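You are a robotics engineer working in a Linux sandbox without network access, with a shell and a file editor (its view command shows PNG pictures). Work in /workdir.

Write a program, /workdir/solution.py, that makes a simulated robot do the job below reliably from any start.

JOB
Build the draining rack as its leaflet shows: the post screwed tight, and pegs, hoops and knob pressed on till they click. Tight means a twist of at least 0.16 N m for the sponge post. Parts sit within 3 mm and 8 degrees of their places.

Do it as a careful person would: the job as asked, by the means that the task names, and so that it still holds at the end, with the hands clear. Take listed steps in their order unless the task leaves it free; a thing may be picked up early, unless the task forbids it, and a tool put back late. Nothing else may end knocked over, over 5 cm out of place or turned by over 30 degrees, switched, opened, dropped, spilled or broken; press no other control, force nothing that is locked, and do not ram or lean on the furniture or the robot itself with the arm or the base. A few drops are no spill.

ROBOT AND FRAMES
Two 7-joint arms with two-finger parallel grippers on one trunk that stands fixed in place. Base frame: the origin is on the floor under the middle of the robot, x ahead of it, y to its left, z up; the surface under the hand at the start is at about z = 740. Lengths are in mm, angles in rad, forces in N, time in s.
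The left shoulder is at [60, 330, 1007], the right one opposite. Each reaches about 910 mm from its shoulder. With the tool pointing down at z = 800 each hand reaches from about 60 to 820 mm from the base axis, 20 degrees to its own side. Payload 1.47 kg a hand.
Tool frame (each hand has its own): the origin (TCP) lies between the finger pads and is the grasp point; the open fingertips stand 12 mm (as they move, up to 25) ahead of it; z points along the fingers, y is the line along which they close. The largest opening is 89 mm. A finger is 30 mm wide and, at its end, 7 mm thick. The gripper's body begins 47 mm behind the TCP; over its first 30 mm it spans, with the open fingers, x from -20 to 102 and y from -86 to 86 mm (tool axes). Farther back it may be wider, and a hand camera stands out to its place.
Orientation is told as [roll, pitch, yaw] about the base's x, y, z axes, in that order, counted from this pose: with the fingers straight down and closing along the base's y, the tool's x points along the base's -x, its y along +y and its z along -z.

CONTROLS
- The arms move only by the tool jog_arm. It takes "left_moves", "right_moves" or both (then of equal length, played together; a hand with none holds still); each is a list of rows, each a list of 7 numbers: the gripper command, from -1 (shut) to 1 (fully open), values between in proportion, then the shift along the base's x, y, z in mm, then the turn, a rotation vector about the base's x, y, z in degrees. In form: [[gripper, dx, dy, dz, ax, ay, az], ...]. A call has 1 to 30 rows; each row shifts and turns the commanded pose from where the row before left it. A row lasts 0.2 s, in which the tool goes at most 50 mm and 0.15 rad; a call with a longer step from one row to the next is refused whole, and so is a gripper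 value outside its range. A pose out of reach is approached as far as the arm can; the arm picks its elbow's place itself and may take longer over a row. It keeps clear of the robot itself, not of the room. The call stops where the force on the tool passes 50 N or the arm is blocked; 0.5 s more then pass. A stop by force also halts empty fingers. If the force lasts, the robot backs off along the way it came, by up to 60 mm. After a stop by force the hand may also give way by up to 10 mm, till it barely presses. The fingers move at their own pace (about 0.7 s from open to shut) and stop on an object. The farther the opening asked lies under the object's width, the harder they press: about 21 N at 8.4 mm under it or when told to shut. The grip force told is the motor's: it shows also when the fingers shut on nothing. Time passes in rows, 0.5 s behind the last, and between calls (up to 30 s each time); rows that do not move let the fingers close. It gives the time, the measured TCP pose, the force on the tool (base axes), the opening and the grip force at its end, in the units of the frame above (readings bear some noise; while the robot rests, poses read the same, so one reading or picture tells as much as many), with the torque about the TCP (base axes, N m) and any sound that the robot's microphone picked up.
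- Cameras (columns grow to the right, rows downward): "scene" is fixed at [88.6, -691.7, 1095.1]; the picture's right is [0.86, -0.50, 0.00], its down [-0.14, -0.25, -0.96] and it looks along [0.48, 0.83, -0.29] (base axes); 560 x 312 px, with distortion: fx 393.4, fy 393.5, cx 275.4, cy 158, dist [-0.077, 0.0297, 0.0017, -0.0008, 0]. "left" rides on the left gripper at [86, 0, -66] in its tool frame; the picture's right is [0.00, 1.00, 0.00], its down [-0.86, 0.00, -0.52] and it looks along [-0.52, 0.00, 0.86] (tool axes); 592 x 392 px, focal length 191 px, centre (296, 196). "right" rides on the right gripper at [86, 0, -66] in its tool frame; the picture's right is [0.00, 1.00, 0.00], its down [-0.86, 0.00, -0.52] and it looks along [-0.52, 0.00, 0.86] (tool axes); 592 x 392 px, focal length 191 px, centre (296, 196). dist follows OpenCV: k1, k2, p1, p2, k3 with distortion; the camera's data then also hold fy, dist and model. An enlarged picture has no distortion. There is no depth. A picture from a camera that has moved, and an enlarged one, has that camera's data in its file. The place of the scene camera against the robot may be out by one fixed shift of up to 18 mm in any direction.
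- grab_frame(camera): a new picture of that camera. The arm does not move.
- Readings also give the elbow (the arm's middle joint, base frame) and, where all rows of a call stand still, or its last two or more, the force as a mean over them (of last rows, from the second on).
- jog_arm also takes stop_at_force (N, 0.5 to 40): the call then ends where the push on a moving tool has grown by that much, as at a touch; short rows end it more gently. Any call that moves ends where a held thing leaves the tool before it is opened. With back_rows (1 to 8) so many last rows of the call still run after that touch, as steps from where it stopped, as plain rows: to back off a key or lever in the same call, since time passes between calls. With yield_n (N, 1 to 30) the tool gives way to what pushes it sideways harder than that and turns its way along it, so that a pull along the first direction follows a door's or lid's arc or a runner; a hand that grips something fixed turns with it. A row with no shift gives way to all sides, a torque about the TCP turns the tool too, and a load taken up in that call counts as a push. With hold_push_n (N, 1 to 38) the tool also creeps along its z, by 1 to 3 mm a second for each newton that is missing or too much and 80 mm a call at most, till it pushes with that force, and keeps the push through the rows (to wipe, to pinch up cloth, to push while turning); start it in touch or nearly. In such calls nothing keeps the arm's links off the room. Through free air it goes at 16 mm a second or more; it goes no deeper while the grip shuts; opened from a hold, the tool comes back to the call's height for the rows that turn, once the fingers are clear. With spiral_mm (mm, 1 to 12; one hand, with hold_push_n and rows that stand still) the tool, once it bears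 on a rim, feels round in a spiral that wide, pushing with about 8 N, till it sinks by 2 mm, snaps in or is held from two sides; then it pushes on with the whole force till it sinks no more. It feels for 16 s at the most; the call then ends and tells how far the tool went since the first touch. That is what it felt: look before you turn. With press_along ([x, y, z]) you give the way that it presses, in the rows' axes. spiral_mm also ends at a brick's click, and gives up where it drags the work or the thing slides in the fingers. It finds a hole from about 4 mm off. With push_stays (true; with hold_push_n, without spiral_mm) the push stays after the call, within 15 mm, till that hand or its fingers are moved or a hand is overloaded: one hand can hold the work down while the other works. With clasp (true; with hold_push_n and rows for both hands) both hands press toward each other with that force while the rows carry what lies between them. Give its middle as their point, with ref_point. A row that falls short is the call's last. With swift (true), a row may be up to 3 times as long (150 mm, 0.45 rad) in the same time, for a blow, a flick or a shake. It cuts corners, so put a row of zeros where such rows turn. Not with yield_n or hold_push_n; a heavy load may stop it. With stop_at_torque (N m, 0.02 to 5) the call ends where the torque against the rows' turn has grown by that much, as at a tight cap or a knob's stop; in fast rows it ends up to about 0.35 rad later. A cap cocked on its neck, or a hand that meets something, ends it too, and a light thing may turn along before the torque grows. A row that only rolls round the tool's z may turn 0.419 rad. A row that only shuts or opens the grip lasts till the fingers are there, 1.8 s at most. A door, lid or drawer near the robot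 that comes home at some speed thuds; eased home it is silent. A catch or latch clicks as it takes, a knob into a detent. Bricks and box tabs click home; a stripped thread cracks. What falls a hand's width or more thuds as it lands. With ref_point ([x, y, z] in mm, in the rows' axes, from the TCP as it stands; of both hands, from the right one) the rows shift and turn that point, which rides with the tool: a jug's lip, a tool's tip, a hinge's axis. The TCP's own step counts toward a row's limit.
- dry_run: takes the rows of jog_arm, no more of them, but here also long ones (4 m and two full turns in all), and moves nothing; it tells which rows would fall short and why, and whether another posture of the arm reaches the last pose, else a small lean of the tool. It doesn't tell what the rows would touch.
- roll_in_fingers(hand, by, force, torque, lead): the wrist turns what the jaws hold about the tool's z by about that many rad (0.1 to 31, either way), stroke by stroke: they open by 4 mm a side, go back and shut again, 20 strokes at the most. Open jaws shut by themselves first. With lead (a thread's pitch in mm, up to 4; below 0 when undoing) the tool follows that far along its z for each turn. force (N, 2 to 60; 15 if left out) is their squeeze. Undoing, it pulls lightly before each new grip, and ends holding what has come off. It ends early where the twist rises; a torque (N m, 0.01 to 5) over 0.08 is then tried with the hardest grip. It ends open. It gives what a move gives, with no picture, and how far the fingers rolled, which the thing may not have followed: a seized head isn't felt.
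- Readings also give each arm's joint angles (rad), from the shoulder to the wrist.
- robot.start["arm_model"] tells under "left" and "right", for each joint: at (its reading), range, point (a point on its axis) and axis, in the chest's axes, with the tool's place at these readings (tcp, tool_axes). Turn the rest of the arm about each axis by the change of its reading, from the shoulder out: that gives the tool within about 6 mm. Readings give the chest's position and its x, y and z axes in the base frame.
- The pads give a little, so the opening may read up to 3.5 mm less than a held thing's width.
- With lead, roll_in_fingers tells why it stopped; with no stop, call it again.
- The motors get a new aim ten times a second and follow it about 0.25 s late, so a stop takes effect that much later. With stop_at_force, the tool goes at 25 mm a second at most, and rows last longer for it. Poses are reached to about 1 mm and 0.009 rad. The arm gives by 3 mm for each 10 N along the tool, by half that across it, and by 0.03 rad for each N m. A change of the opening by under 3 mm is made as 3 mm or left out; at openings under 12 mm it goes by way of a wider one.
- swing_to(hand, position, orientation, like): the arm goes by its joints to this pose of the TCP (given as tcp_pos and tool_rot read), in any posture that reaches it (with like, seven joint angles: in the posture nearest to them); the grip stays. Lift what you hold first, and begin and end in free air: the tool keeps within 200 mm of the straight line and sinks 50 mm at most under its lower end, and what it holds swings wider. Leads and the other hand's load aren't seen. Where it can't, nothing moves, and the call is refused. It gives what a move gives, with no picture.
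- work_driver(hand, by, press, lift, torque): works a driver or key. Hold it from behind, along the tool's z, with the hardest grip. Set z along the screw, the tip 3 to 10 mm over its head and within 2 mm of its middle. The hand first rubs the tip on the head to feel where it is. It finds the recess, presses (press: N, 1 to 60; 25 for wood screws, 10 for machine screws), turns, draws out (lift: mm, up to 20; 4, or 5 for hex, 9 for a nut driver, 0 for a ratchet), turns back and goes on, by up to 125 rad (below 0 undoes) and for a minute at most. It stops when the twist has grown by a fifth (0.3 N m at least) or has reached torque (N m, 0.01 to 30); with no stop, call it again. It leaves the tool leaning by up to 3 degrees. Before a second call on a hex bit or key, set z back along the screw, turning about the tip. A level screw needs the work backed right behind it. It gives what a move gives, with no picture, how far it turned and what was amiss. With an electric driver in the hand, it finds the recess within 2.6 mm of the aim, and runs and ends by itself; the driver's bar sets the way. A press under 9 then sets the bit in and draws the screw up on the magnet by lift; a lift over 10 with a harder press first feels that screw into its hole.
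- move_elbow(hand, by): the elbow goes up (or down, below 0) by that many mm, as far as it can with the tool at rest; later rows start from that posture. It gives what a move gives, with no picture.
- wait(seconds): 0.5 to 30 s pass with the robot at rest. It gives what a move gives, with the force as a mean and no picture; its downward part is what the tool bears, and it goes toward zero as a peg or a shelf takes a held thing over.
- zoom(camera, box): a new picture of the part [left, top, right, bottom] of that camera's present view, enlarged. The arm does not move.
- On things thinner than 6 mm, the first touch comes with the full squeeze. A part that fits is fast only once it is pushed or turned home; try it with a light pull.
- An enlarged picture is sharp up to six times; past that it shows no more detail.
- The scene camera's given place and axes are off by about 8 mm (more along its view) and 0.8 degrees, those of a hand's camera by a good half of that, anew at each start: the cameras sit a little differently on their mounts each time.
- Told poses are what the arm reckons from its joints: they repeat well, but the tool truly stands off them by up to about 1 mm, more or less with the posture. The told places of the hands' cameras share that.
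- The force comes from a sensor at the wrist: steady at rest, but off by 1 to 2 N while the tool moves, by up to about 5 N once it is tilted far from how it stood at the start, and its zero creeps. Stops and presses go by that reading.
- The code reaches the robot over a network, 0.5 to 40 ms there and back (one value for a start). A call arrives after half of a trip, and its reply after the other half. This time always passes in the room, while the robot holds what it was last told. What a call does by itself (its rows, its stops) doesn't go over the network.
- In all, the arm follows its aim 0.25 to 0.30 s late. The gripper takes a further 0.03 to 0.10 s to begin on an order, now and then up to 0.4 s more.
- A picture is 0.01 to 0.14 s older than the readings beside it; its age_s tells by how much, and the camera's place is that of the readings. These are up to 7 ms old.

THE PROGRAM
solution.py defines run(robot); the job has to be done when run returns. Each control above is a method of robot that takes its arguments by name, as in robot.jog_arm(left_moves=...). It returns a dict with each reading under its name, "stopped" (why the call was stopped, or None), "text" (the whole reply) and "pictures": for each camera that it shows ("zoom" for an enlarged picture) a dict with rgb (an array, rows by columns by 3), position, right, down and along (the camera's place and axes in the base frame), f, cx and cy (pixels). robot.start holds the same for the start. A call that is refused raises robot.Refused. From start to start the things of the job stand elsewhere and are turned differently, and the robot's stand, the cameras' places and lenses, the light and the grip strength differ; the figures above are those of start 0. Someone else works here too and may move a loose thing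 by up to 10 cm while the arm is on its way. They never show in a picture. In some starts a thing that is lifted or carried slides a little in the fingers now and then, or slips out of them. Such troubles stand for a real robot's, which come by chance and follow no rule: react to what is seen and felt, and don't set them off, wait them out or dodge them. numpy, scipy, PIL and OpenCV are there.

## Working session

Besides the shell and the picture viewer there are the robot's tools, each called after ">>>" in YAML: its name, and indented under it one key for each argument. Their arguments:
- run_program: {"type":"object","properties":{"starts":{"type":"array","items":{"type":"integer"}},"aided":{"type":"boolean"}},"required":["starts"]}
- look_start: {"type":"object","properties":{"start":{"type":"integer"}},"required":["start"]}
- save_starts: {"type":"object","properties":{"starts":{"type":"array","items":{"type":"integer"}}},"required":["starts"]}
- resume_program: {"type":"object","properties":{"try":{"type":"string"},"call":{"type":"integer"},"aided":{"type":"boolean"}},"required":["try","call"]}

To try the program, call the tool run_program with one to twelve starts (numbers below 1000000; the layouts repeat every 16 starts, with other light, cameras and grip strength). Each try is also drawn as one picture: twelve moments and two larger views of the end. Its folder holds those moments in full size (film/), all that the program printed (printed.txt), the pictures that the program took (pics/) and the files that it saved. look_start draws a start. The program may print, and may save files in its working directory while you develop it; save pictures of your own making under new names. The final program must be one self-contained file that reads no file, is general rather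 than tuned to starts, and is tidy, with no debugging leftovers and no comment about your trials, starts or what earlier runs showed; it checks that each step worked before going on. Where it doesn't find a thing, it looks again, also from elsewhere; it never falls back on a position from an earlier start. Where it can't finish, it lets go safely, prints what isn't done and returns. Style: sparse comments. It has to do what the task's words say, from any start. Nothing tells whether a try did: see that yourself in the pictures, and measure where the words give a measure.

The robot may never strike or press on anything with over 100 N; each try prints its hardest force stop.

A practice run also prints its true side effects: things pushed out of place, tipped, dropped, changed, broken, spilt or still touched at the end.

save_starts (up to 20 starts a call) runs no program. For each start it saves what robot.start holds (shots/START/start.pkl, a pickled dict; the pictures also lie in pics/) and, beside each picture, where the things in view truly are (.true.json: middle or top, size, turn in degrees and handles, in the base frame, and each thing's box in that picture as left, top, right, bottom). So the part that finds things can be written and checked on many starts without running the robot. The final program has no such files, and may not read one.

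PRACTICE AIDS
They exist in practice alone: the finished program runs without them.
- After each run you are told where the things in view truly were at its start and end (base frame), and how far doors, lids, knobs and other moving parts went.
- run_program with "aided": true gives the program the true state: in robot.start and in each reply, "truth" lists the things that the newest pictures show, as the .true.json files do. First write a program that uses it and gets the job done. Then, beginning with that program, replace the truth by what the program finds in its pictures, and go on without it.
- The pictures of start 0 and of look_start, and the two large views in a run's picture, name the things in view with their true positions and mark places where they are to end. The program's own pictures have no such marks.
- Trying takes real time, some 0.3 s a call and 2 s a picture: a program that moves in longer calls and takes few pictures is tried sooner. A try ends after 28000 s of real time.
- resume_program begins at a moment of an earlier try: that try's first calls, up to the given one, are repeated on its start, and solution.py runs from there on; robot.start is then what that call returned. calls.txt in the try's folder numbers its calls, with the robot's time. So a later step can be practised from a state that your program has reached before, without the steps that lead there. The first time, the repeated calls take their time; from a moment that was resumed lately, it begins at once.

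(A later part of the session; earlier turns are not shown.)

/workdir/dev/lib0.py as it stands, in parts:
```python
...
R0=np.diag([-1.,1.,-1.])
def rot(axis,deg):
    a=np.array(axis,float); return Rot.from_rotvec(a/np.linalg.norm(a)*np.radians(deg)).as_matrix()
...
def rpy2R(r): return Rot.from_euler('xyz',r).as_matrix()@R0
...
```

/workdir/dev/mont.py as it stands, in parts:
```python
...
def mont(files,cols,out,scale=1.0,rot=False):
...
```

View /tmp/a.png

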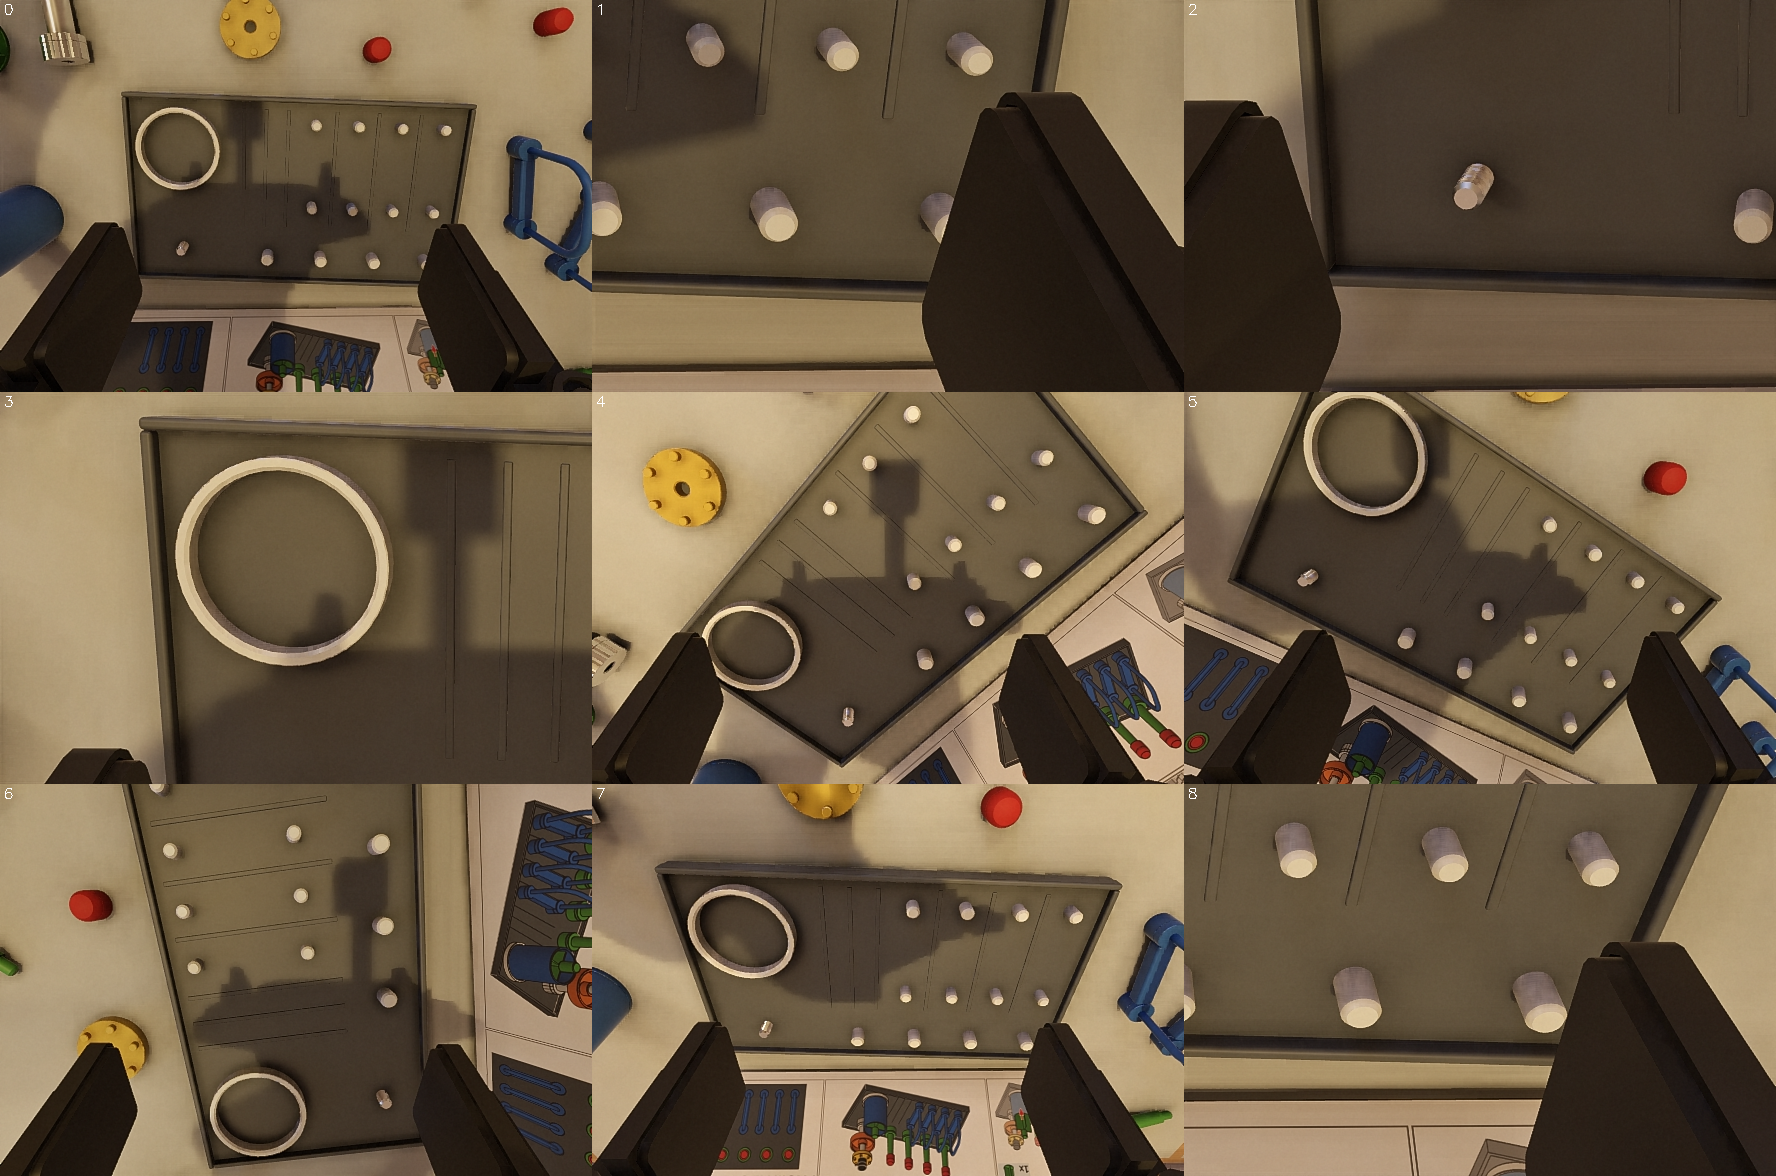

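View /tmp/b.png

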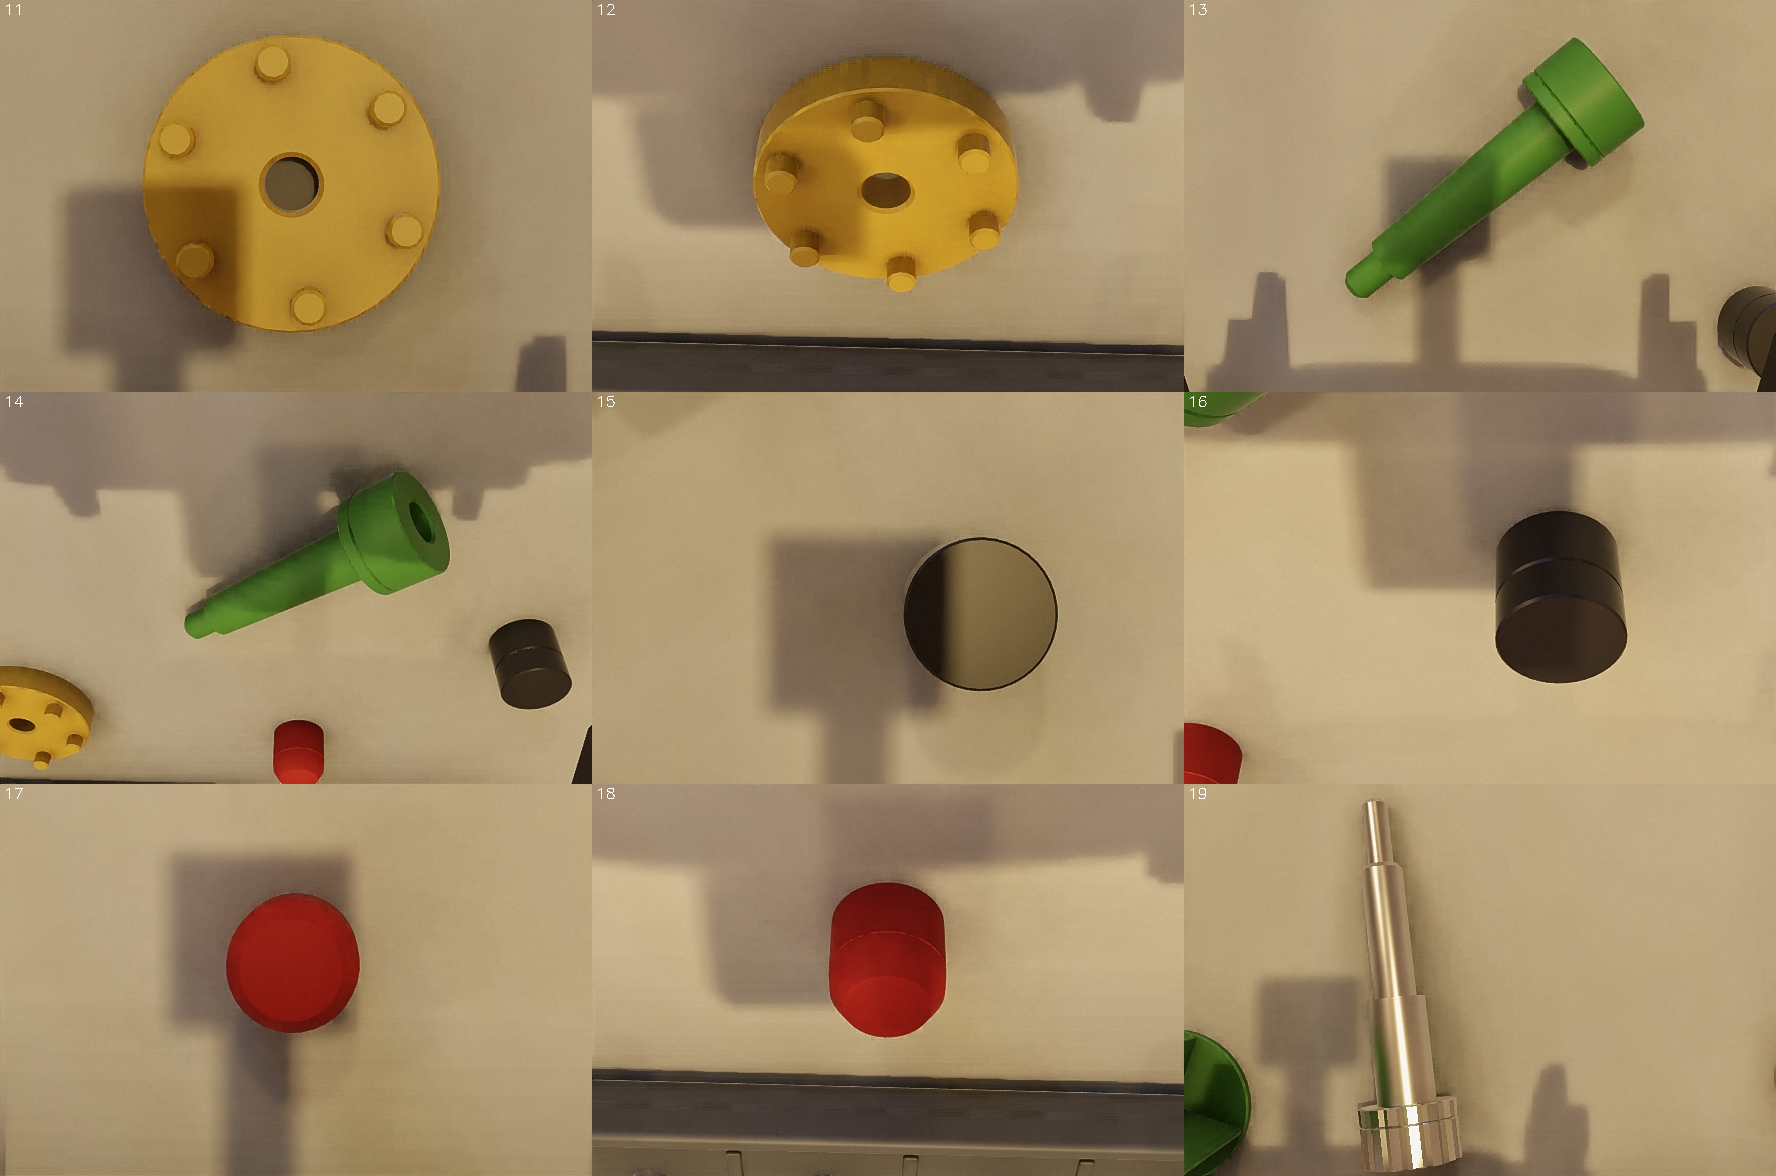

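View /tmp/c.png

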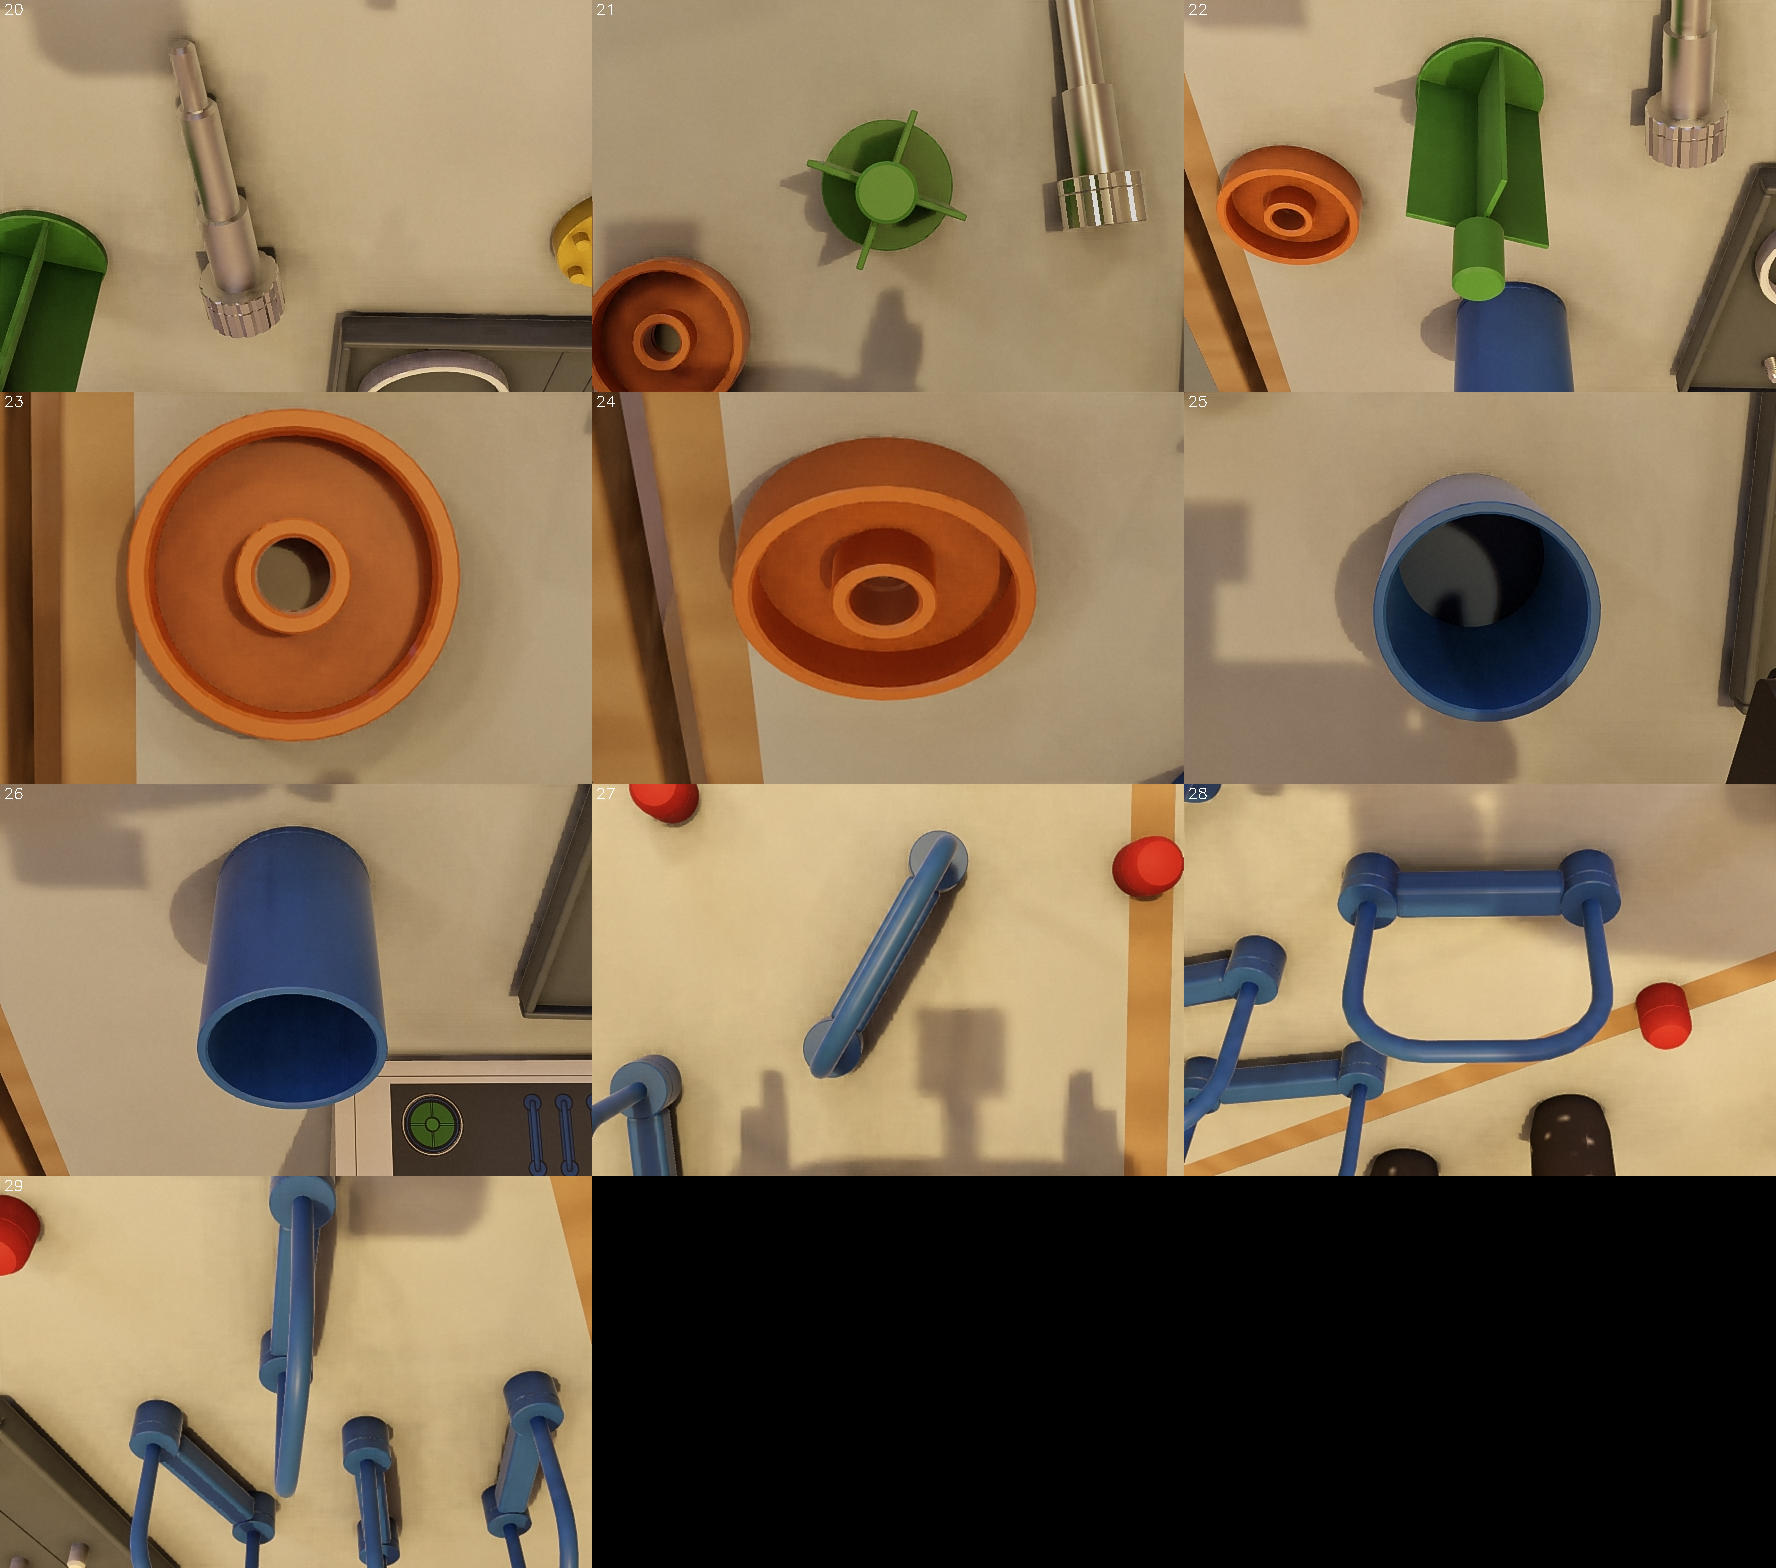

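```bash
cd /workdir; python3 - <<'EOF'
import pickle, numpy as np, sys
sys.path.insert(0,'dev')
from lib0 import *
for s in range(16):
    st=pickle.load(open(f'shots/{s}/start.pkl','rb'))
    o=''
    for h in ('left','right'):
        c=st['pictures'][h]; R=rpy2R(st[h+'_tool_rot']); p=np.array(st[h+'_tcp_pos'])
        o+=f" {h} {np.round(R.T@(c['position']-p),0)} {np.round(R.T@c['along'],2)} f={c['f']} {c['rgb'].shape[:2]} {c.get('dist')} j7={st[h+'_joint angles'][6]:.1f} j1={st[h+'_joint angles'][0]:.1f}"
    print(s,o, np.round(st['pictures']['scene']['position']))
L=pickle.load(open('runs/004_start0/log.pkl','rb'))
def back(c,u,v,z):
    d=c['along']+c['right']*(u-c['cx'])/c['f']+c['down']*(v-c['cy'])/c['f']
    return c['position']+d*(z-c['position'][2])/d[2]
c=L[0]['pic']; Rb=rot(Z,-92)
for uv in [(317,126),(360,127),(403,129),(446,131),(311,209),(352,210),(393,212),(434,214),(267,259),(320,261),(374,262),(181,250),(177,148),(136,148),(123,93),(476,105)]:
    print(uv,np.round(Rb.T@(back(c,*uv,762)-[637,6,740]),1))
EOF
```

```text
0  left [ 87.   0. -66.] [-0.52  0.    0.86] f=191.3 (392, 592) None j7=-2.5 j1=1.3 right [ 86.   1. -66.] [-0.52 -0.    0.86] f=191.3 (392, 592) None j7=-2.5 j1=0.3 [  89. -692. 1095.]
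1  left [ 86.   1. -65.] [-0.52 -0.    0.86] f=191.3 (392, 592) None j7=-2.9 j1=0.9 right [ 87.  -2. -66.] [-0.52  0.    0.86] f=191.3 (392, 592) None j7=-2.6 j1=0.5 [ 244. -735. 1060.]
2  left [ 86.   1. -66.] [-0.52 -0.    0.86] f=191.3 (392, 592) None j7=-2.6 j1=1.0 right [ 86.  -1. -66.] [-0.52 -0.    0.86] f=191.3 (392, 592) None j7=-2.4 j1=1.1 [ 258.  762. 1046.]
3  left [ 87.   1. -66.] [-0.52 -0.    0.86] f=191.3 (392, 592) None j7=-2.6 j1=0.1 right [ 85.   0. -66.] [-0.52 -0.    0.86] f=191.3 (392, 592) None j7=-2.6 j1=1.3 [ 297.  787. 1124.]
4  left [ 86.  -0. -66.] [-0.52  0.    0.86] f=191.3 (392, 592) None j7=-2.5 j1=1.1 right [ 88.  -0. -66.] [-0.52  0.    0.86] f=191.3 (392, 592) None j7=-2.6 j1=0.7 [ 295. -699. 1123.]
5  left [ 87.  -1. -66.] [-0.52  0.    0.86] f=191.3 (392, 592) None j7=-2.6 j1=0.5 right [ 87.   2. -66.] [-0.52 -0.    0.86] f=191.3 (392, 592) None j7=-2.4 j1=1.3 [ 109. -898. 1188.]
6  left [ 87.  -1. -66.] [-0.52 -0.    0.86] f=191.3 (392, 592) None j7=-2.7 j1=1.0 right [ 88.   2. -66.] [-0.52 -0.    0.86] f=191.3 (392, 592) None j7=-2.5 j1=0.7 [ 107.  760. 1236.]
7  left [ 87.  -0. -66.] [-0.52  0.    0.86] f=191.3 (392, 592) None j7=-2.7 j1=0.6 right [ 87.   2. -66.] [-0.52  0.    0.86] f=191.3 (392, 592) None j7=-2.4 j1=1.5 [   2. -644. 1243.]
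8  left [ 87.   1. -66.] [-0.52 -0.    0.86] f=191.3 (392, 592) None j7=-2.3 j1=1.4 right [ 85.   0. -66.] [-0.52 -0.    0.86] f=191.3 (392, 592) None j7=-2.5 j1=0.7 [ 369.  784. 1229.]
9  left [ 87.  -1. -66.] [-0.52  0.    0.86] f=191.3 (392, 592) None j7=-2.5 j1=1.3 right [ 87.   1. -66.] [-0.52  0.    0.86] f=191.3 (392, 592) None j7=-2.4 j1=1.3 [ 220. -812. 1273.]
10  left [ 86.  -1. -66.] [-0.52 -0.    0.86] f=191.3 (392, 592) None j7=-2.6 j1=1.0 right [ 88.   1. -66.] [-0.52 -0.    0.86] f=191.3 (392, 592) None j7=-2.6 j1=0.5 [  85. -582. 1151.]
11  left [ 87.   0. -66.] [-0.52  0.    0.86] f=191.3 (392, 592) None j7=-2.6 j1=1.0 right [ 85.   1. -66.] [-0.52  0.    0.86] f=191.3 (392, 592) None j7=-2.6 j1=0.5 [ 274. -726. 1129.]
12  left [ 87.   1. -66.] [-0.52 -0.    0.86] f=191.3 (392, 592) None j7=2.4 j1=-0.6 right [ 85.  -0. -66.] [-0.52 -0.    0.86] f=191.3 (392, 592) None j7=-2.3 j1=1.8 [ 275. -840. 1193.]
13  left [ 87.   1. -65.] [-0.52  0.    0.86] f=191.3 (392, 592) None j7=-2.4 j1=1.1 right [ 85.   0. -66.] [-0.52  0.    0.86] f=191.3 (392, 592) None j7=-2.4 j1=1.4 [  66. -816. 1156.]
14  left [ 86.   0. -65.] [-0.52  0.    0.85] f=191.3 (392, 592) None j7=-2.6 j1=0.7 right [ 86.  -1. -66.] [-0.52  0.    0.85] f=191.3 (392, 592) None j7=-2.6 j1=2.0 [ 198.  782. 1174.]
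15  left [ 86.   0. -66.] [-0.52 -0.    0.86] f=191.3 (392, 592) None j7=-2.7 j1=0.7 right [ 86.  -1. -66.] [-0.52 -0.    0.86] f=191.3 (392, 592) None j7=-2.3 j1=1.6 [ 261.  764. 1171.]
(317, 126) [-14.2 -63.8  22. ]
(360, 127) [-48.6 -64.   22. ]
(403, 129) [-83.1 -63.4  22. ]
(446, 131) [-117.7  -62.9   22. ]
(311, 209) [-12.7   7.   22. ]
(352, 210) [-47.5   6.9  22. ]
(393, 212) [-82.4   7.6  22. ]
(434, 214) [-117.5    8.4   22. ]
(267, 259) [23.8 55.  22. ]
(320, 261) [-22.9  55.6  22. ]
(374, 262) [-70.5  55.1  22. ]
(181, 250) [99.1 48.5 22. ]
(177, 148) [ 98.4 -42.5  22. ]
(136, 148) [131.7 -41.5  22. ]
(123, 93) [138.6 -85.2  22. ]
(476, 105) [-138.5  -84.1   22. ]
```

```bash
cd /workdir; cat > dev/geo0.py <<'EOF'
import numpy as np, cv2
from scipy.spatial.transform import Rotation as Rot
from scipy.optimize import least_squares
X,Y,Z=np.eye(3)
def unit(v): return v/np.maximum(np.linalg.norm(v,axis=-1,keepdims=True),1e-9)
def rv(w): return Rot.from_rotvec(w).as_matrix()
def rot(a,deg): return rv(unit(np.array(a,float))*np.radians(deg))
def lathe(prof,at=(0,0,0)):
    "prof: (z0,z1,r0[,r1])"
    return [(np.array(at)+Z*p[0],np.array(at)+Z*p[1],p[2],p[-1]) for p in prof]
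class Cam:
    def __init__(s,pic,fix=None):
        s.rgb=pic['rgb']; s.f,s.cx,s.cy=pic['f'],pic['cx']-.5,pic['cy']-.5
        M=np.array([pic['right'],pic['down'],pic['along']]).T; U,_,V=np.linalg.svd(M)
        s.R0=U@V; s.p0=np.array(pic['position'],float); s.set(np.zeros(6) if fix is None else fix)
    def set(s,fix): s.R=s.R0@rv(fix[3:]); s.p=s.p0+s.R0@fix[:3]
    def proj(s,P):
        d=(P-s.p)@s.R; return d[...,:2]/np.maximum(d[...,2:],1)*s.f+[s.cx,s.cy]
    def ray(s,uv):
        uv=np.asarray(uv,float); return np.concatenate([(uv-[s.cx,s.cy])/s.f,np.ones(uv.shape[:-1]+(1,))],-1)@s.R.T
    def back(s,uv,z):
        d=s.ray(uv); return s.p+d*((z-s.p[2])/d[...,2])[...,None]
def hits(prims,O,D,s0,s1,shrink=0.):
    hit=np.zeros(len(D),bool)
    for p0,p1,r0,r1 in prims:
        L=np.linalg.norm(p1-p0); a=(p1-p0)/L; k=(r1-r0)/L
        o=O-p0; oz=o@a; dz=D@a; dz=np.where(abs(dz)<1e-9,1e-9,dz)
        ta,tb=(shrink-oz)/dz,(L-shrink-oz)/dz
        lo=np.maximum(np.minimum(ta,tb),s0); hi=np.minimum(np.maximum(ta,tb),s1)
        ro=r0-shrink+k*oz
        A=(D*D).sum(-1)-dz*dz*(1+k*k); B=(o*D).sum(-1)-oz*dz-ro*k*dz; C=(o*o).sum(-1)-oz*oz-ro*ro
        q=lambda t:(A*t+2*B)*t+C
        hit|=(lo<hi)&(np.minimum(np.minimum(q(lo),q(hi)),q(np.clip(-B/np.where(abs(A)<1e-9,1e-9,A),lo,hi)))<0)
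    return hit
def outline(prims,c,step=1.5):
    "points: prim idx, frac, radial dir; tangent, outer flag"
    I,F,E,T=[],[],[],[]
    for i,(p0,p1,r0,r1) in enumerate(prims):
        L=np.linalg.norm(p1-p0); a=(p1-p0)/L; h=(c-p0)@a; rad=c-p0-h*a; rho=np.linalg.norm(rad)+1e-9
        e1=rad/rho; e2=np.cross(a,e1); cs=(r0+(r1-r0)*h/L)/rho
        if abs(cs)<1:
            n=max(1,int(L/step))
            for sg in (1,-1):
                e=cs*e1+sg*np.sqrt(1-cs*cs)*e2
                I+=[i]*n; F+=list((np.arange(n)+.5)/n); E+=[e]*n; T+=[unit(a*L+(r1-r0)*e)]*n
        for f,r in ((0,r0),(1,r1)):
            n=max(8,int(2*np.pi*r/step)); ph=(np.arange(n)+.5)*2*np.pi/n
            I+=[i]*n; F+=[f]*n; E+=list(np.outer(np.cos(ph),e1)+np.outer(np.sin(ph),e2)); T+=list(np.outer(-np.sin(ph),e1)+np.outer(np.cos(ph),e2))
    I,F,E,T=map(np.array,(I,F,E,T)); P=points(prims,I,F,E)
    N=unit(np.cross(T,P-c))
    a=hits(prims,c,P+.3*N-c,0,9); b=hits(prims,c,P-.3*N-c,0,9)
    N[a&~b]*=-1
    outer=a^b
    vis=~hits(prims,c,P-c,0,1,.1)
    return I,F,E,N,outer,vis
def points(prims,I,F,E):
    p0,p1,r0,r1=(np.array([p[k] for p in prims],float)[I] for k in range(4))
    return p0+(p1-p0)*F[:,None]+E*(r0+(r1-r0)*F)[:,None]
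def search(img,uv,n,rng,signed=True):
    s=np.arange(-rng-1,rng+1.01,.5); Q=(uv[:,None]+n[:,None]*s[None,:,None]).astype(np.float32)
    v=cv2.remap(img,Q[...,0],Q[...,1],cv2.INTER_LINEAR,borderMode=cv2.BORDER_REPLICATE)
    g=v[:,:-4]-v[:,4:]; s=s[2:-2]
    if g.ndim==3: g=np.linalg.norm(g,axis=2)
    elif not signed: g=abs(g)
    j=np.argmax(g*np.exp(-.5*(s/rng)**2),1).clip(1,len(s)-2); k=np.arange(len(j))
    a,b,c=g[k,j-1],g[k,j],g[k,j+1]
    off=np.clip(.5*(a-c)/np.minimum(a-2*b+c,-1e-6),-1,1)
    return s[j]+.5*off,b
def feat(rgb,w,sig=.8):
    im=rgb.astype(np.float32)
    return cv2.GaussianBlur(im if w is None else im@np.float32(w),(0,0),sig)
def fit(model,x,cams,imgs,ranges,prior=None,inner=False,minc=8,setcam=None,step=1.5):
    x=np.array(x,float)
    for rng in ranges:
        obs=[]
        for c,img in zip(cams,imgs):
            if setcam: setcam(x)
            pr=model(x); I,F,E,N,outer,vis=outline(pr,c.p,step); P=points(pr,I,F,E)
            uv=c.proj(P); n=unit(c.proj(P+.1*N)-uv); H,W=c.rgb.shape[:2]
            ok=(vis if inner else outer)&(uv[:,0]>3)&(uv[:,0]<W-4)&(uv[:,1]>3)&(uv[:,1]<H-4)
            if not ok.any(): continue
            sc=c.f/np.linalg.norm(P.mean(0)-c.p)
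            d,g=search(img,uv[ok],n[ok],max(2,round(rng*sc)))
            k=np.flatnonzero(ok)[g>minc]; d=d[g>minc]
            obs.append((c,I[k],F[k],E[k],uv[k]+n[k]*d[:,None],n[k],sc))
        def res(x):
            if setcam: setcam(x)
            pr=model(x)
            r=[((c.proj(points(pr,I,F,E))-e)*n).sum(1)/sc for c,I,F,E,e,n,sc in obs]
            return np.concatenate(r+([prior(x)] if prior else []))
        o=least_squares(res,x,loss='cauchy',f_scale=max(.12,rng/5),x_scale='jac',max_nfev=15); x=o.x
    print('n',len(o.fun),'med',np.median(abs(o.fun)).round(3))
    return x
def draw(c,pr,inner=True,col=(255,0,255),im=None,S=1):
    if im is None: im=cv2.resize(c.rgb[...,::-1],None,fx=S,fy=S,interpolation=cv2.INTER_CUBIC)
    I,F,E,N,outer,vis=outline(pr,c.p,.8); uv=(c.proj(points(pr,I,F,E))+.5)*S-.5
    for (u,v),o,w in zip(uv,outer,vis):
        if (o or (inner and w)) and 0<=u<im.shape[1]-1 and 0<=v<im.shape[0]-1: im[int(round(v)),int(round(u))]=col if o else (255,255,0)
    return im
def move(pr,R,t): return [(R@a+t,R@b+t,r0,r1) for a,b,r0,r1 in pr]
EOF
cat > dev/meas1.py <<'EOF'
import sys,pickle; sys.path.insert(0,'dev')
from geo0 import *; from mont import mont
L=pickle.load(open('runs/004_start0/log.pkl','rb'))
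cams=[Cam(l['pic']) for l in L[:11]]; imgs=[feat(c.rgb,(.4,.4,.2)) for c in cams]
names='x y yaw hx0 hdx hy0 hy1 px0 pdx py tx ty rx ry hr hz pr pz tr tz rr rz fz'.split()
x0=[637,6,-92,-12.5,35,-63,7.5,23.5,47,55.5,99,48.5,98.4,-42.5,4.,20,4.7,22,4,24,34,18,10]
def model(x):
    d=dict(zip(names,x[6:])); pr=[]
    st=lambda r,z,at,ch=1.2: lathe([(d['fz'],z-ch,r),(z-ch,z,r,r-ch)],at)
    for i in range(4):
        for y in ('hy0','hy1'): pr+=st(d['hr'],d['hz'],(d['hx0']-i*d['hdx'],d[y],0))
        pr+=st(d['pr'],d['pz'],(d['px0']-i*d['pdx'],d['py'],0))
    pr+=st(d['tr'],d['tz'],(d['tx'],d['ty'],0))
    pr+=lathe([(d['fz'],d['rz'],d['rr'])],(d['rx'],d['ry'],0))
    return move(pr,rot(Z,d['yaw']),np.array([d['x'],d['y'],740]))
def setcam(x):
    for c in cams: c.set(np.r_[x[:3],x[3:6]/200])
x=np.r_[np.zeros(6),x0]; xi=x.copy()
w=np.r_[np.ones(6)*.05,0,0,0,np.ones(len(x0)-3)*1]
x=fit(model,x,cams,imgs,[5,4,3,2],lambda x:(x-xi)*w,setcam=setcam)
w=np.r_[np.ones(6)*.01,0,0,0,np.ones(len(x0)-3)*.01]; w[[9,11]]=10; xi=x.copy()
x=fit(model,x,cams,imgs,[2,1.5,1,1,.7],lambda x:(x-xi)*w,setcam=setcam)
print(x[:6].round(2),dict(zip(names,x[6:].round(2).tolist())))
np.save('dev/fix004.npy',np.r_[x[:3],x[3:6]/200])
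mont([draw(cams[i],model(x)) for i in (1,2,3,4,8,9)],3,'/tmp/m.png')
EOF
time python3 dev/meas1.py
```

```text
n 4306 med 0.173
n 4552 med 0.129
[ 1.62  3.78  5.63  0.2   0.32 -1.61] {'x': 639.83, 'y': 9.16, 'yaw': -91.87, 'hx0': -12.34, 'hdx': 34.03, 'hy0': -62.65, 'hy1': 7.45, 'px0': 23.7, 'pdx': 46.03, 'py': 54.41, 'tx': 97.41, 'ty': 48.49, 'rx': 97.7, 'ry': -39.52, 'hr': 3.94, 'hz': 24.06, 'pr': 4.96, 'pz': 25.35, 'tr': 3.73, 'tz': 25.9, 'rr': 33.48, 'rz': 21.93, 'fz': 13.51}
real	0m3.841s
user	0m6.708s
sys	0m0.112s
```

View /tmp/m.png

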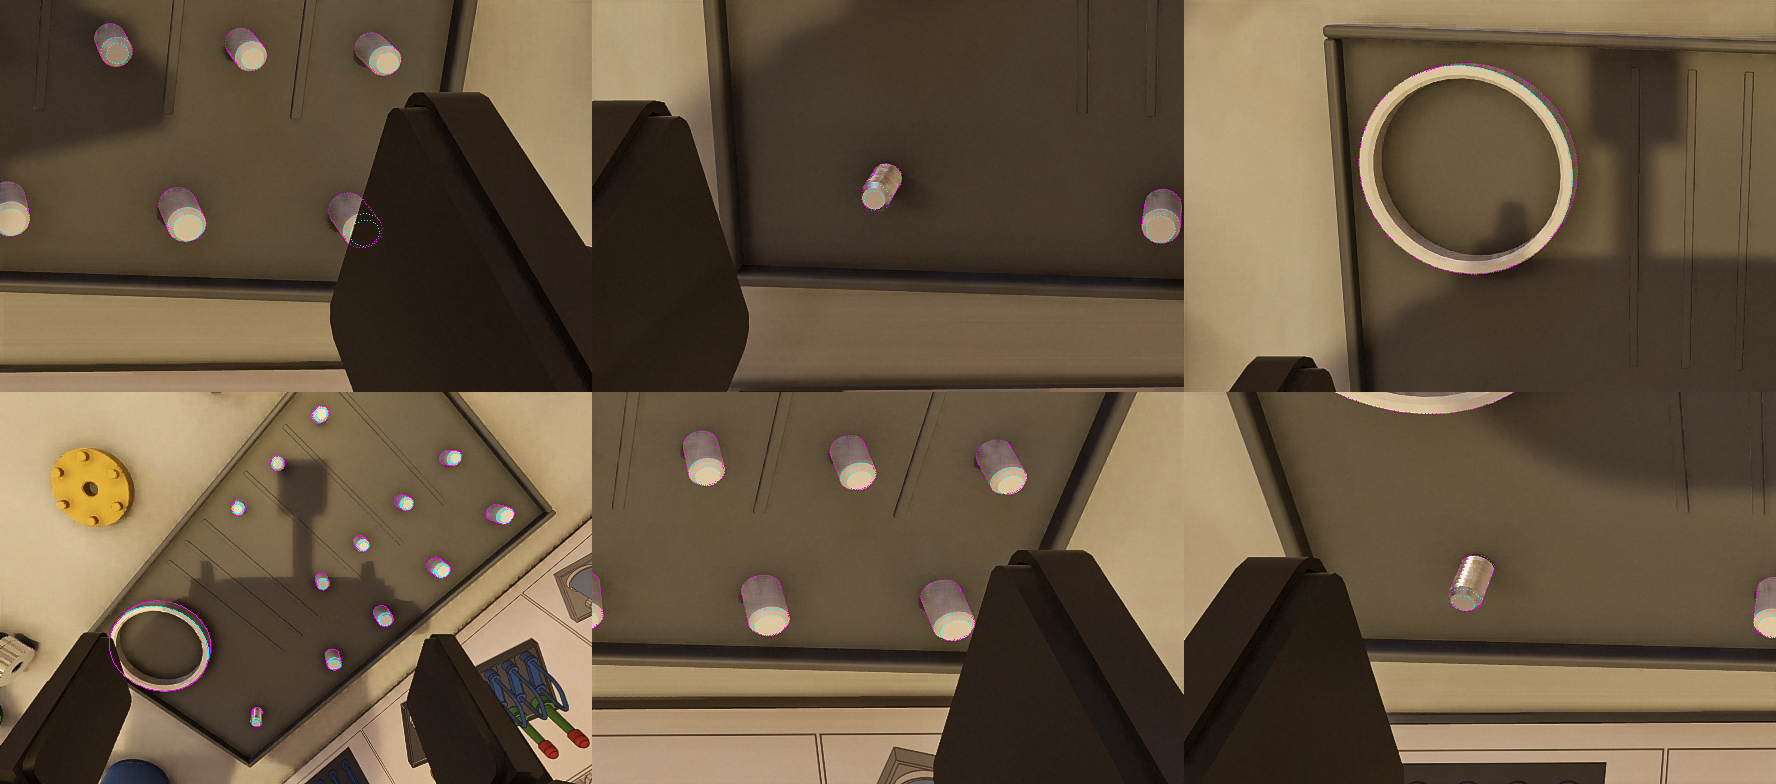

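```bash
cd /workdir; cat > dev/meas1.py <<'EOF'
import sys,pickle; sys.path.insert(0,'dev')
from geo0 import *; from mont import mont
L=pickle.load(open('runs/004_start0/log.pkl','rb'))
cams=[Cam(l['pic']) for l in L[:11]]; imgs=[feat(c.rgb,(.4,.4,.2)) for c in cams]
names='x y yaw hx0 hdx hy0 hy1 px0 pdx py tx ty rx ry hr hz pr pz tr tz rr rz fz'.split()
x0=np.array([637,6,-92,-12.3,34,-62.6,7.4,23.7,46,54.4,97.4,48.5,97.7,-39.5,4.,22,5,23,3.8,24,33.5,20,12])
def model(x):
    d=dict(zip(names,x[6:])); pr=[]
    st=lambda r,z,at,ch=1.2: lathe([(d['fz'],z-ch,r),(z-ch,z,r,r-ch)],at)
    for i in range(4):
        for y in ('hy0','hy1'): pr+=st(d['hr'],d['hz'],(d['hx0']-i*d['hdx'],d[y],0))
        pr+=st(d['pr'],d['pz'],(d['px0']-i*d['pdx'],d['py'],0))
    pr+=st(d['tr'],d['tz'],(d['tx'],d['ty'],0))
    pr+=lathe([(d['fz'],d['rz'],d['rr'])],(d['rx'],d['ry'],0))
    return move(pr,rot(Z,d['yaw']),np.array([d['x'],d['y'],740]))
base=model(np.r_[np.zeros(6),x0]); c0=np.array([637,6,760.])
for i in (0,4,5,6,7):
    m=lambda x: move(base,rv(x[3:]/100),c0+x[:3]-rv(x[3:]/100)@c0)
    x=fit(m,np.zeros(6),[cams[i]],[imgs[i]],[10,8,6,4],lambda x:x*[0,0,3,10,10,3],minc=25)
    x=fit(m,x,[cams[i]],[imgs[i]],[3,2,2,1,1],lambda x:x*.01)
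    print(i,x.round(2), (cams[i].R.T@x[:3]).round(1))
def setcam(x):
    for c in cams: c.set(np.r_[x[:3],x[3:6]/200])
x=np.r_[np.zeros(6),x0]; xi=x.copy()
w=np.r_[np.ones(3)*.05,1,1,1,0,0,0,np.ones(len(x0)-3)*30]
x=fit(model,x,cams,imgs,[10,8,6,5,4,3,2],lambda x:(x-xi)*w,setcam=setcam,minc=20)
w=np.r_[np.ones(6)*.01,0,0,0,np.ones(len(x0)-3)*.01]; w[[9,11]]=30; xi=x.copy()
x=fit(model,x,cams,imgs,[2,1.5,1,1,.7],lambda x:(x-xi)*w,setcam=setcam)
print(x[:6].round(2),dict(zip(names,x[6:].round(2).tolist())))
np.save('dev/fix004.npy',np.r_[x[:3],x[3:6]/200])
EOF
time python3 dev/meas1.py
```

```text
n 672 med 0.191
n 691 med 0.137
0 [-1.86  0.77  6.62  0.2  -0.28 -0.56] [ 0.8 -0.2 -6.9]
n 666 med 0.123
n 684 med 0.094
4 [-2.31  5.77  5.92  0.06 -0.39 -0.65] [ 2.  -3.5 -7.6]
n 648 med 0.127
n 700 med 0.111
5 [-0.76 -1.41  6.13  0.38 -0.18 -0.54] [-0.8  0.9 -6.2]
n 620 med 0.115
n 592 med 0.082
6 [ 1.89  8.28  6.51 -0.06 -0.15 -0.62] [ 0.4 -6.5 -8.5]
n 667 med 0.128
n 770 med 0.125
7 [-3.59  1.07  5.04  0.44 -0.43 -0.49] [ 1.1 -0.1 -6.2]
n 5468 med 0.118
n 5515 med 0.112
[ 1.95  3.74  5.3   0.22  0.06 -2.17] {'x': 639.72, 'y': 9.32, 'yaw': -91.74, 'hx0': -12.3, 'hdx': 34.08, 'hy0': -62.6, 'hy1': 7.61, 'px0': 23.89, 'pdx': 46.2, 'py': 54.86, 'tx': 97.49, 'ty': 48.62, 'rx': 97.86, 'ry': -39.59, 'hr': 4.05, 'hz': 23.51, 'pr': 5.03, 'pz': 24.72, 'tr': 3.61, 'tz': 26.25, 'rr': 33.59, 'rz': 22.09, 'fz': 22.19}
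real	0m5.145s
user	0m8.445s
sys	0m0.048s
```

```bash
cd /workdir; cat > dev/meas2.py <<'EOF'
import sys,pickle; sys.path.insert(0,'dev')
from geo0 import *; from mont import mont
L=pickle.load(open('runs/004_start0/log.pkl','rb'))
cams=[Cam(l['pic']) for l in L[:11]]; imgs=[feat(c.rgb,(.4,.4,.2)) for c in cams]
names='x y yaw hx0 hdx hy0 hy1 px0 pdx py tx ty rx ry hr hz pr pz tr tz rr rz fz ch'.split()
x0=np.array([637,6,-91.8,-16,34,-60,10,20,46,57,94,51,94,-37,4.,22,5,23,3.8,24,33.5,20,12,1.2])
def model(x):
    d=dict(zip(names,x[6:])); pr=[]
    st=lambda r,z,at,ch=d['ch']: lathe([(d['fz'],z-ch,r),(z-ch,z,r,r-ch)],at)
    for i in range(4):
        for y in ('hy0','hy1'): pr+=st(d['hr'],d['hz'],(d['hx0']-i*d['hdx'],d[y],0))
        pr+=st(d['pr'],d['pz'],(d['px0']-i*d['pdx'],d['py'],0))
    pr+=st(d['tr'],d['tz'],(d['tx'],d['ty'],0))
    pr+=lathe([(d['fz'],d['rz'],d['rr'])],(d['rx'],d['ry'],0))
    return move(pr,rot(Z,d['yaw']),np.array([d['x'],d['y'],740]))
def setcam(x):
    for c in cams: c.set(np.r_[x[:3],x[3:6]/200])
x=np.r_[1.9,3.7,6,.2,.1,-1.6,x0]; xi=x.copy()
w=np.r_[np.ones(6)*.01,0,0,0,np.ones(len(x0)-3)*.01]; w[[9,10,11,12,13,14]]=100; w[6+names.index('fz')]=30
x=fit(model,x,cams,imgs,[2,1.5,1,1,.7,.5],lambda x:(x-xi)*w,setcam=setcam,minc=12)
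print(x[:6].round(2),dict(zip(names,x[6:].round(2).tolist())))
fix=np.r_[x[:3],x[3:6]/200]; np.save('dev/fix004.npy',fix)
out=[draw(cams[i],model(x)) for i in (4,8,9,10)]
def part(ids,w,mk,x0,names,rs=[4,3,2,1.5,1,.7],pw=None,**k):
    cs=[Cam(L[i]['pic'],fix if L[i]['h']=='right' else None) for i in ids]; x0=np.array(x0,float)
    pw=np.ones(len(x0))*.05 if pw is None else np.array(pw)
    x=fit(mk,x0,cs,[feat(c.rgb,w) for c in cs],rs,lambda x:(x-x0)*pw,**k)
    print(dict(zip(names.split(),x.round(2).tolist())))
    for c in cs: out.append(draw(c,mk(x)))
    return x
up=lambda pr,x:move(pr,np.eye(3),np.array([x[0],x[1],740]))
part([17,18],(1,-1,0),lambda x:up(lathe([(0,x[3],x[2]),(x[3],x[4],x[2],x[5])]),x),[519,69,9.5,17,21,7],'x y r z1 z2 r2')
part([15,16],(-.4,-.4,-.2),lambda x:up(lathe([(0,x[3],x[2])]),x),[458,141,10,22],'x y r h')
def hang(x):
    pr=lathe([(0,x[3],x[2])])
    for k in range(6): a=np.radians(x[4]+60*k); pr+=lathe([(x[3],x[7],x[6])],(x[5]*np.cos(a),x[5]*np.sin(a),0))
    return up(pr,x)
part([11,12],(1,0,-1),hang,[501,-29,23.5,8,-171,18.5,2.5,14],'x y r h a pr r2 h2',pw=[.05,.05,.05,.05,10,1,1,.05])
def lie(pr,x): return move(pr,rot(Z,x[2])@rot(Y,x[4]),np.array([x[0],x[1],740+x[3]]))
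part([13,14],(-1,1,0),lambda x:lie(lathe([(0,x[6],x[5]),(x[6],x[9],x[7],x[8]),(x[9],x[11]-1.5,x[10]),(x[11]-1.5,x[11],x[10],x[10]-1.5)]),x),[404,100,-54,13.3,97,13.3,18,7.5,6.5,72,4.5,82],'x y yaw z tilt r0 z1 r1 r2 z2 r3 z3',rs=[8,6,4,3,2,1.5,1,.7])
mont(out,4,'/tmp/m.png',.75)
EOF
time python3 dev/meas2.py
```

```text
n 5166 med 0.119
[ 1.59  3.77  5.84  0.19  0.34 -1.74] {'x': 637.12, 'y': 5.57, 'yaw': -91.84, 'hx0': -16.0, 'hdx': 34.0, 'hy0': -60.0, 'hy1': 10.0, 'px0': 20.0, 'pdx': 46.0, 'py': 56.95, 'tx': 93.67, 'ty': 51.04, 'rx': 93.95, 'ry': -36.92, 'hr': 3.95, 'hz': 22.76, 'pr': 4.98, 'pz': 23.98, 'tr': 3.72, 'tz': 24.57, 'rr': 33.45, 'rz': 21.94, 'fz': 13.49, 'ch': -0.01}
n 191 med 0.063
{'x': 519.69, 'y': 70.85, 'r': 9.36, 'z1': 16.66, 'z2': 20.33, 'r2': 7.18}
n 156 med 0.134
{'x': 464.73, 'y': 142.93, 'r': 10.46, 'h': 20.07}
n 233 med 0.097
{'x': 502.77, 'y': -27.69, 'r': 23.41, 'h': 9.57, 'a': -171.0, 'pr': 19.25, 'r2': 2.64, 'h2': 14.31}
n 390 med 0.049
{'x': 403.02, 'y': 100.49, 'yaw': -50.61, 'z': 15.72, 'tilt': 97.3, 'r0': 13.39, 'z1': 15.82, 'r1': 7.36, 'r2': 6.07, 'z2': 69.96, 'r3': 4.06, 'z3': 82.13}
real	0m2.590s
user	0m4.182s
sys	0m0.084s
```

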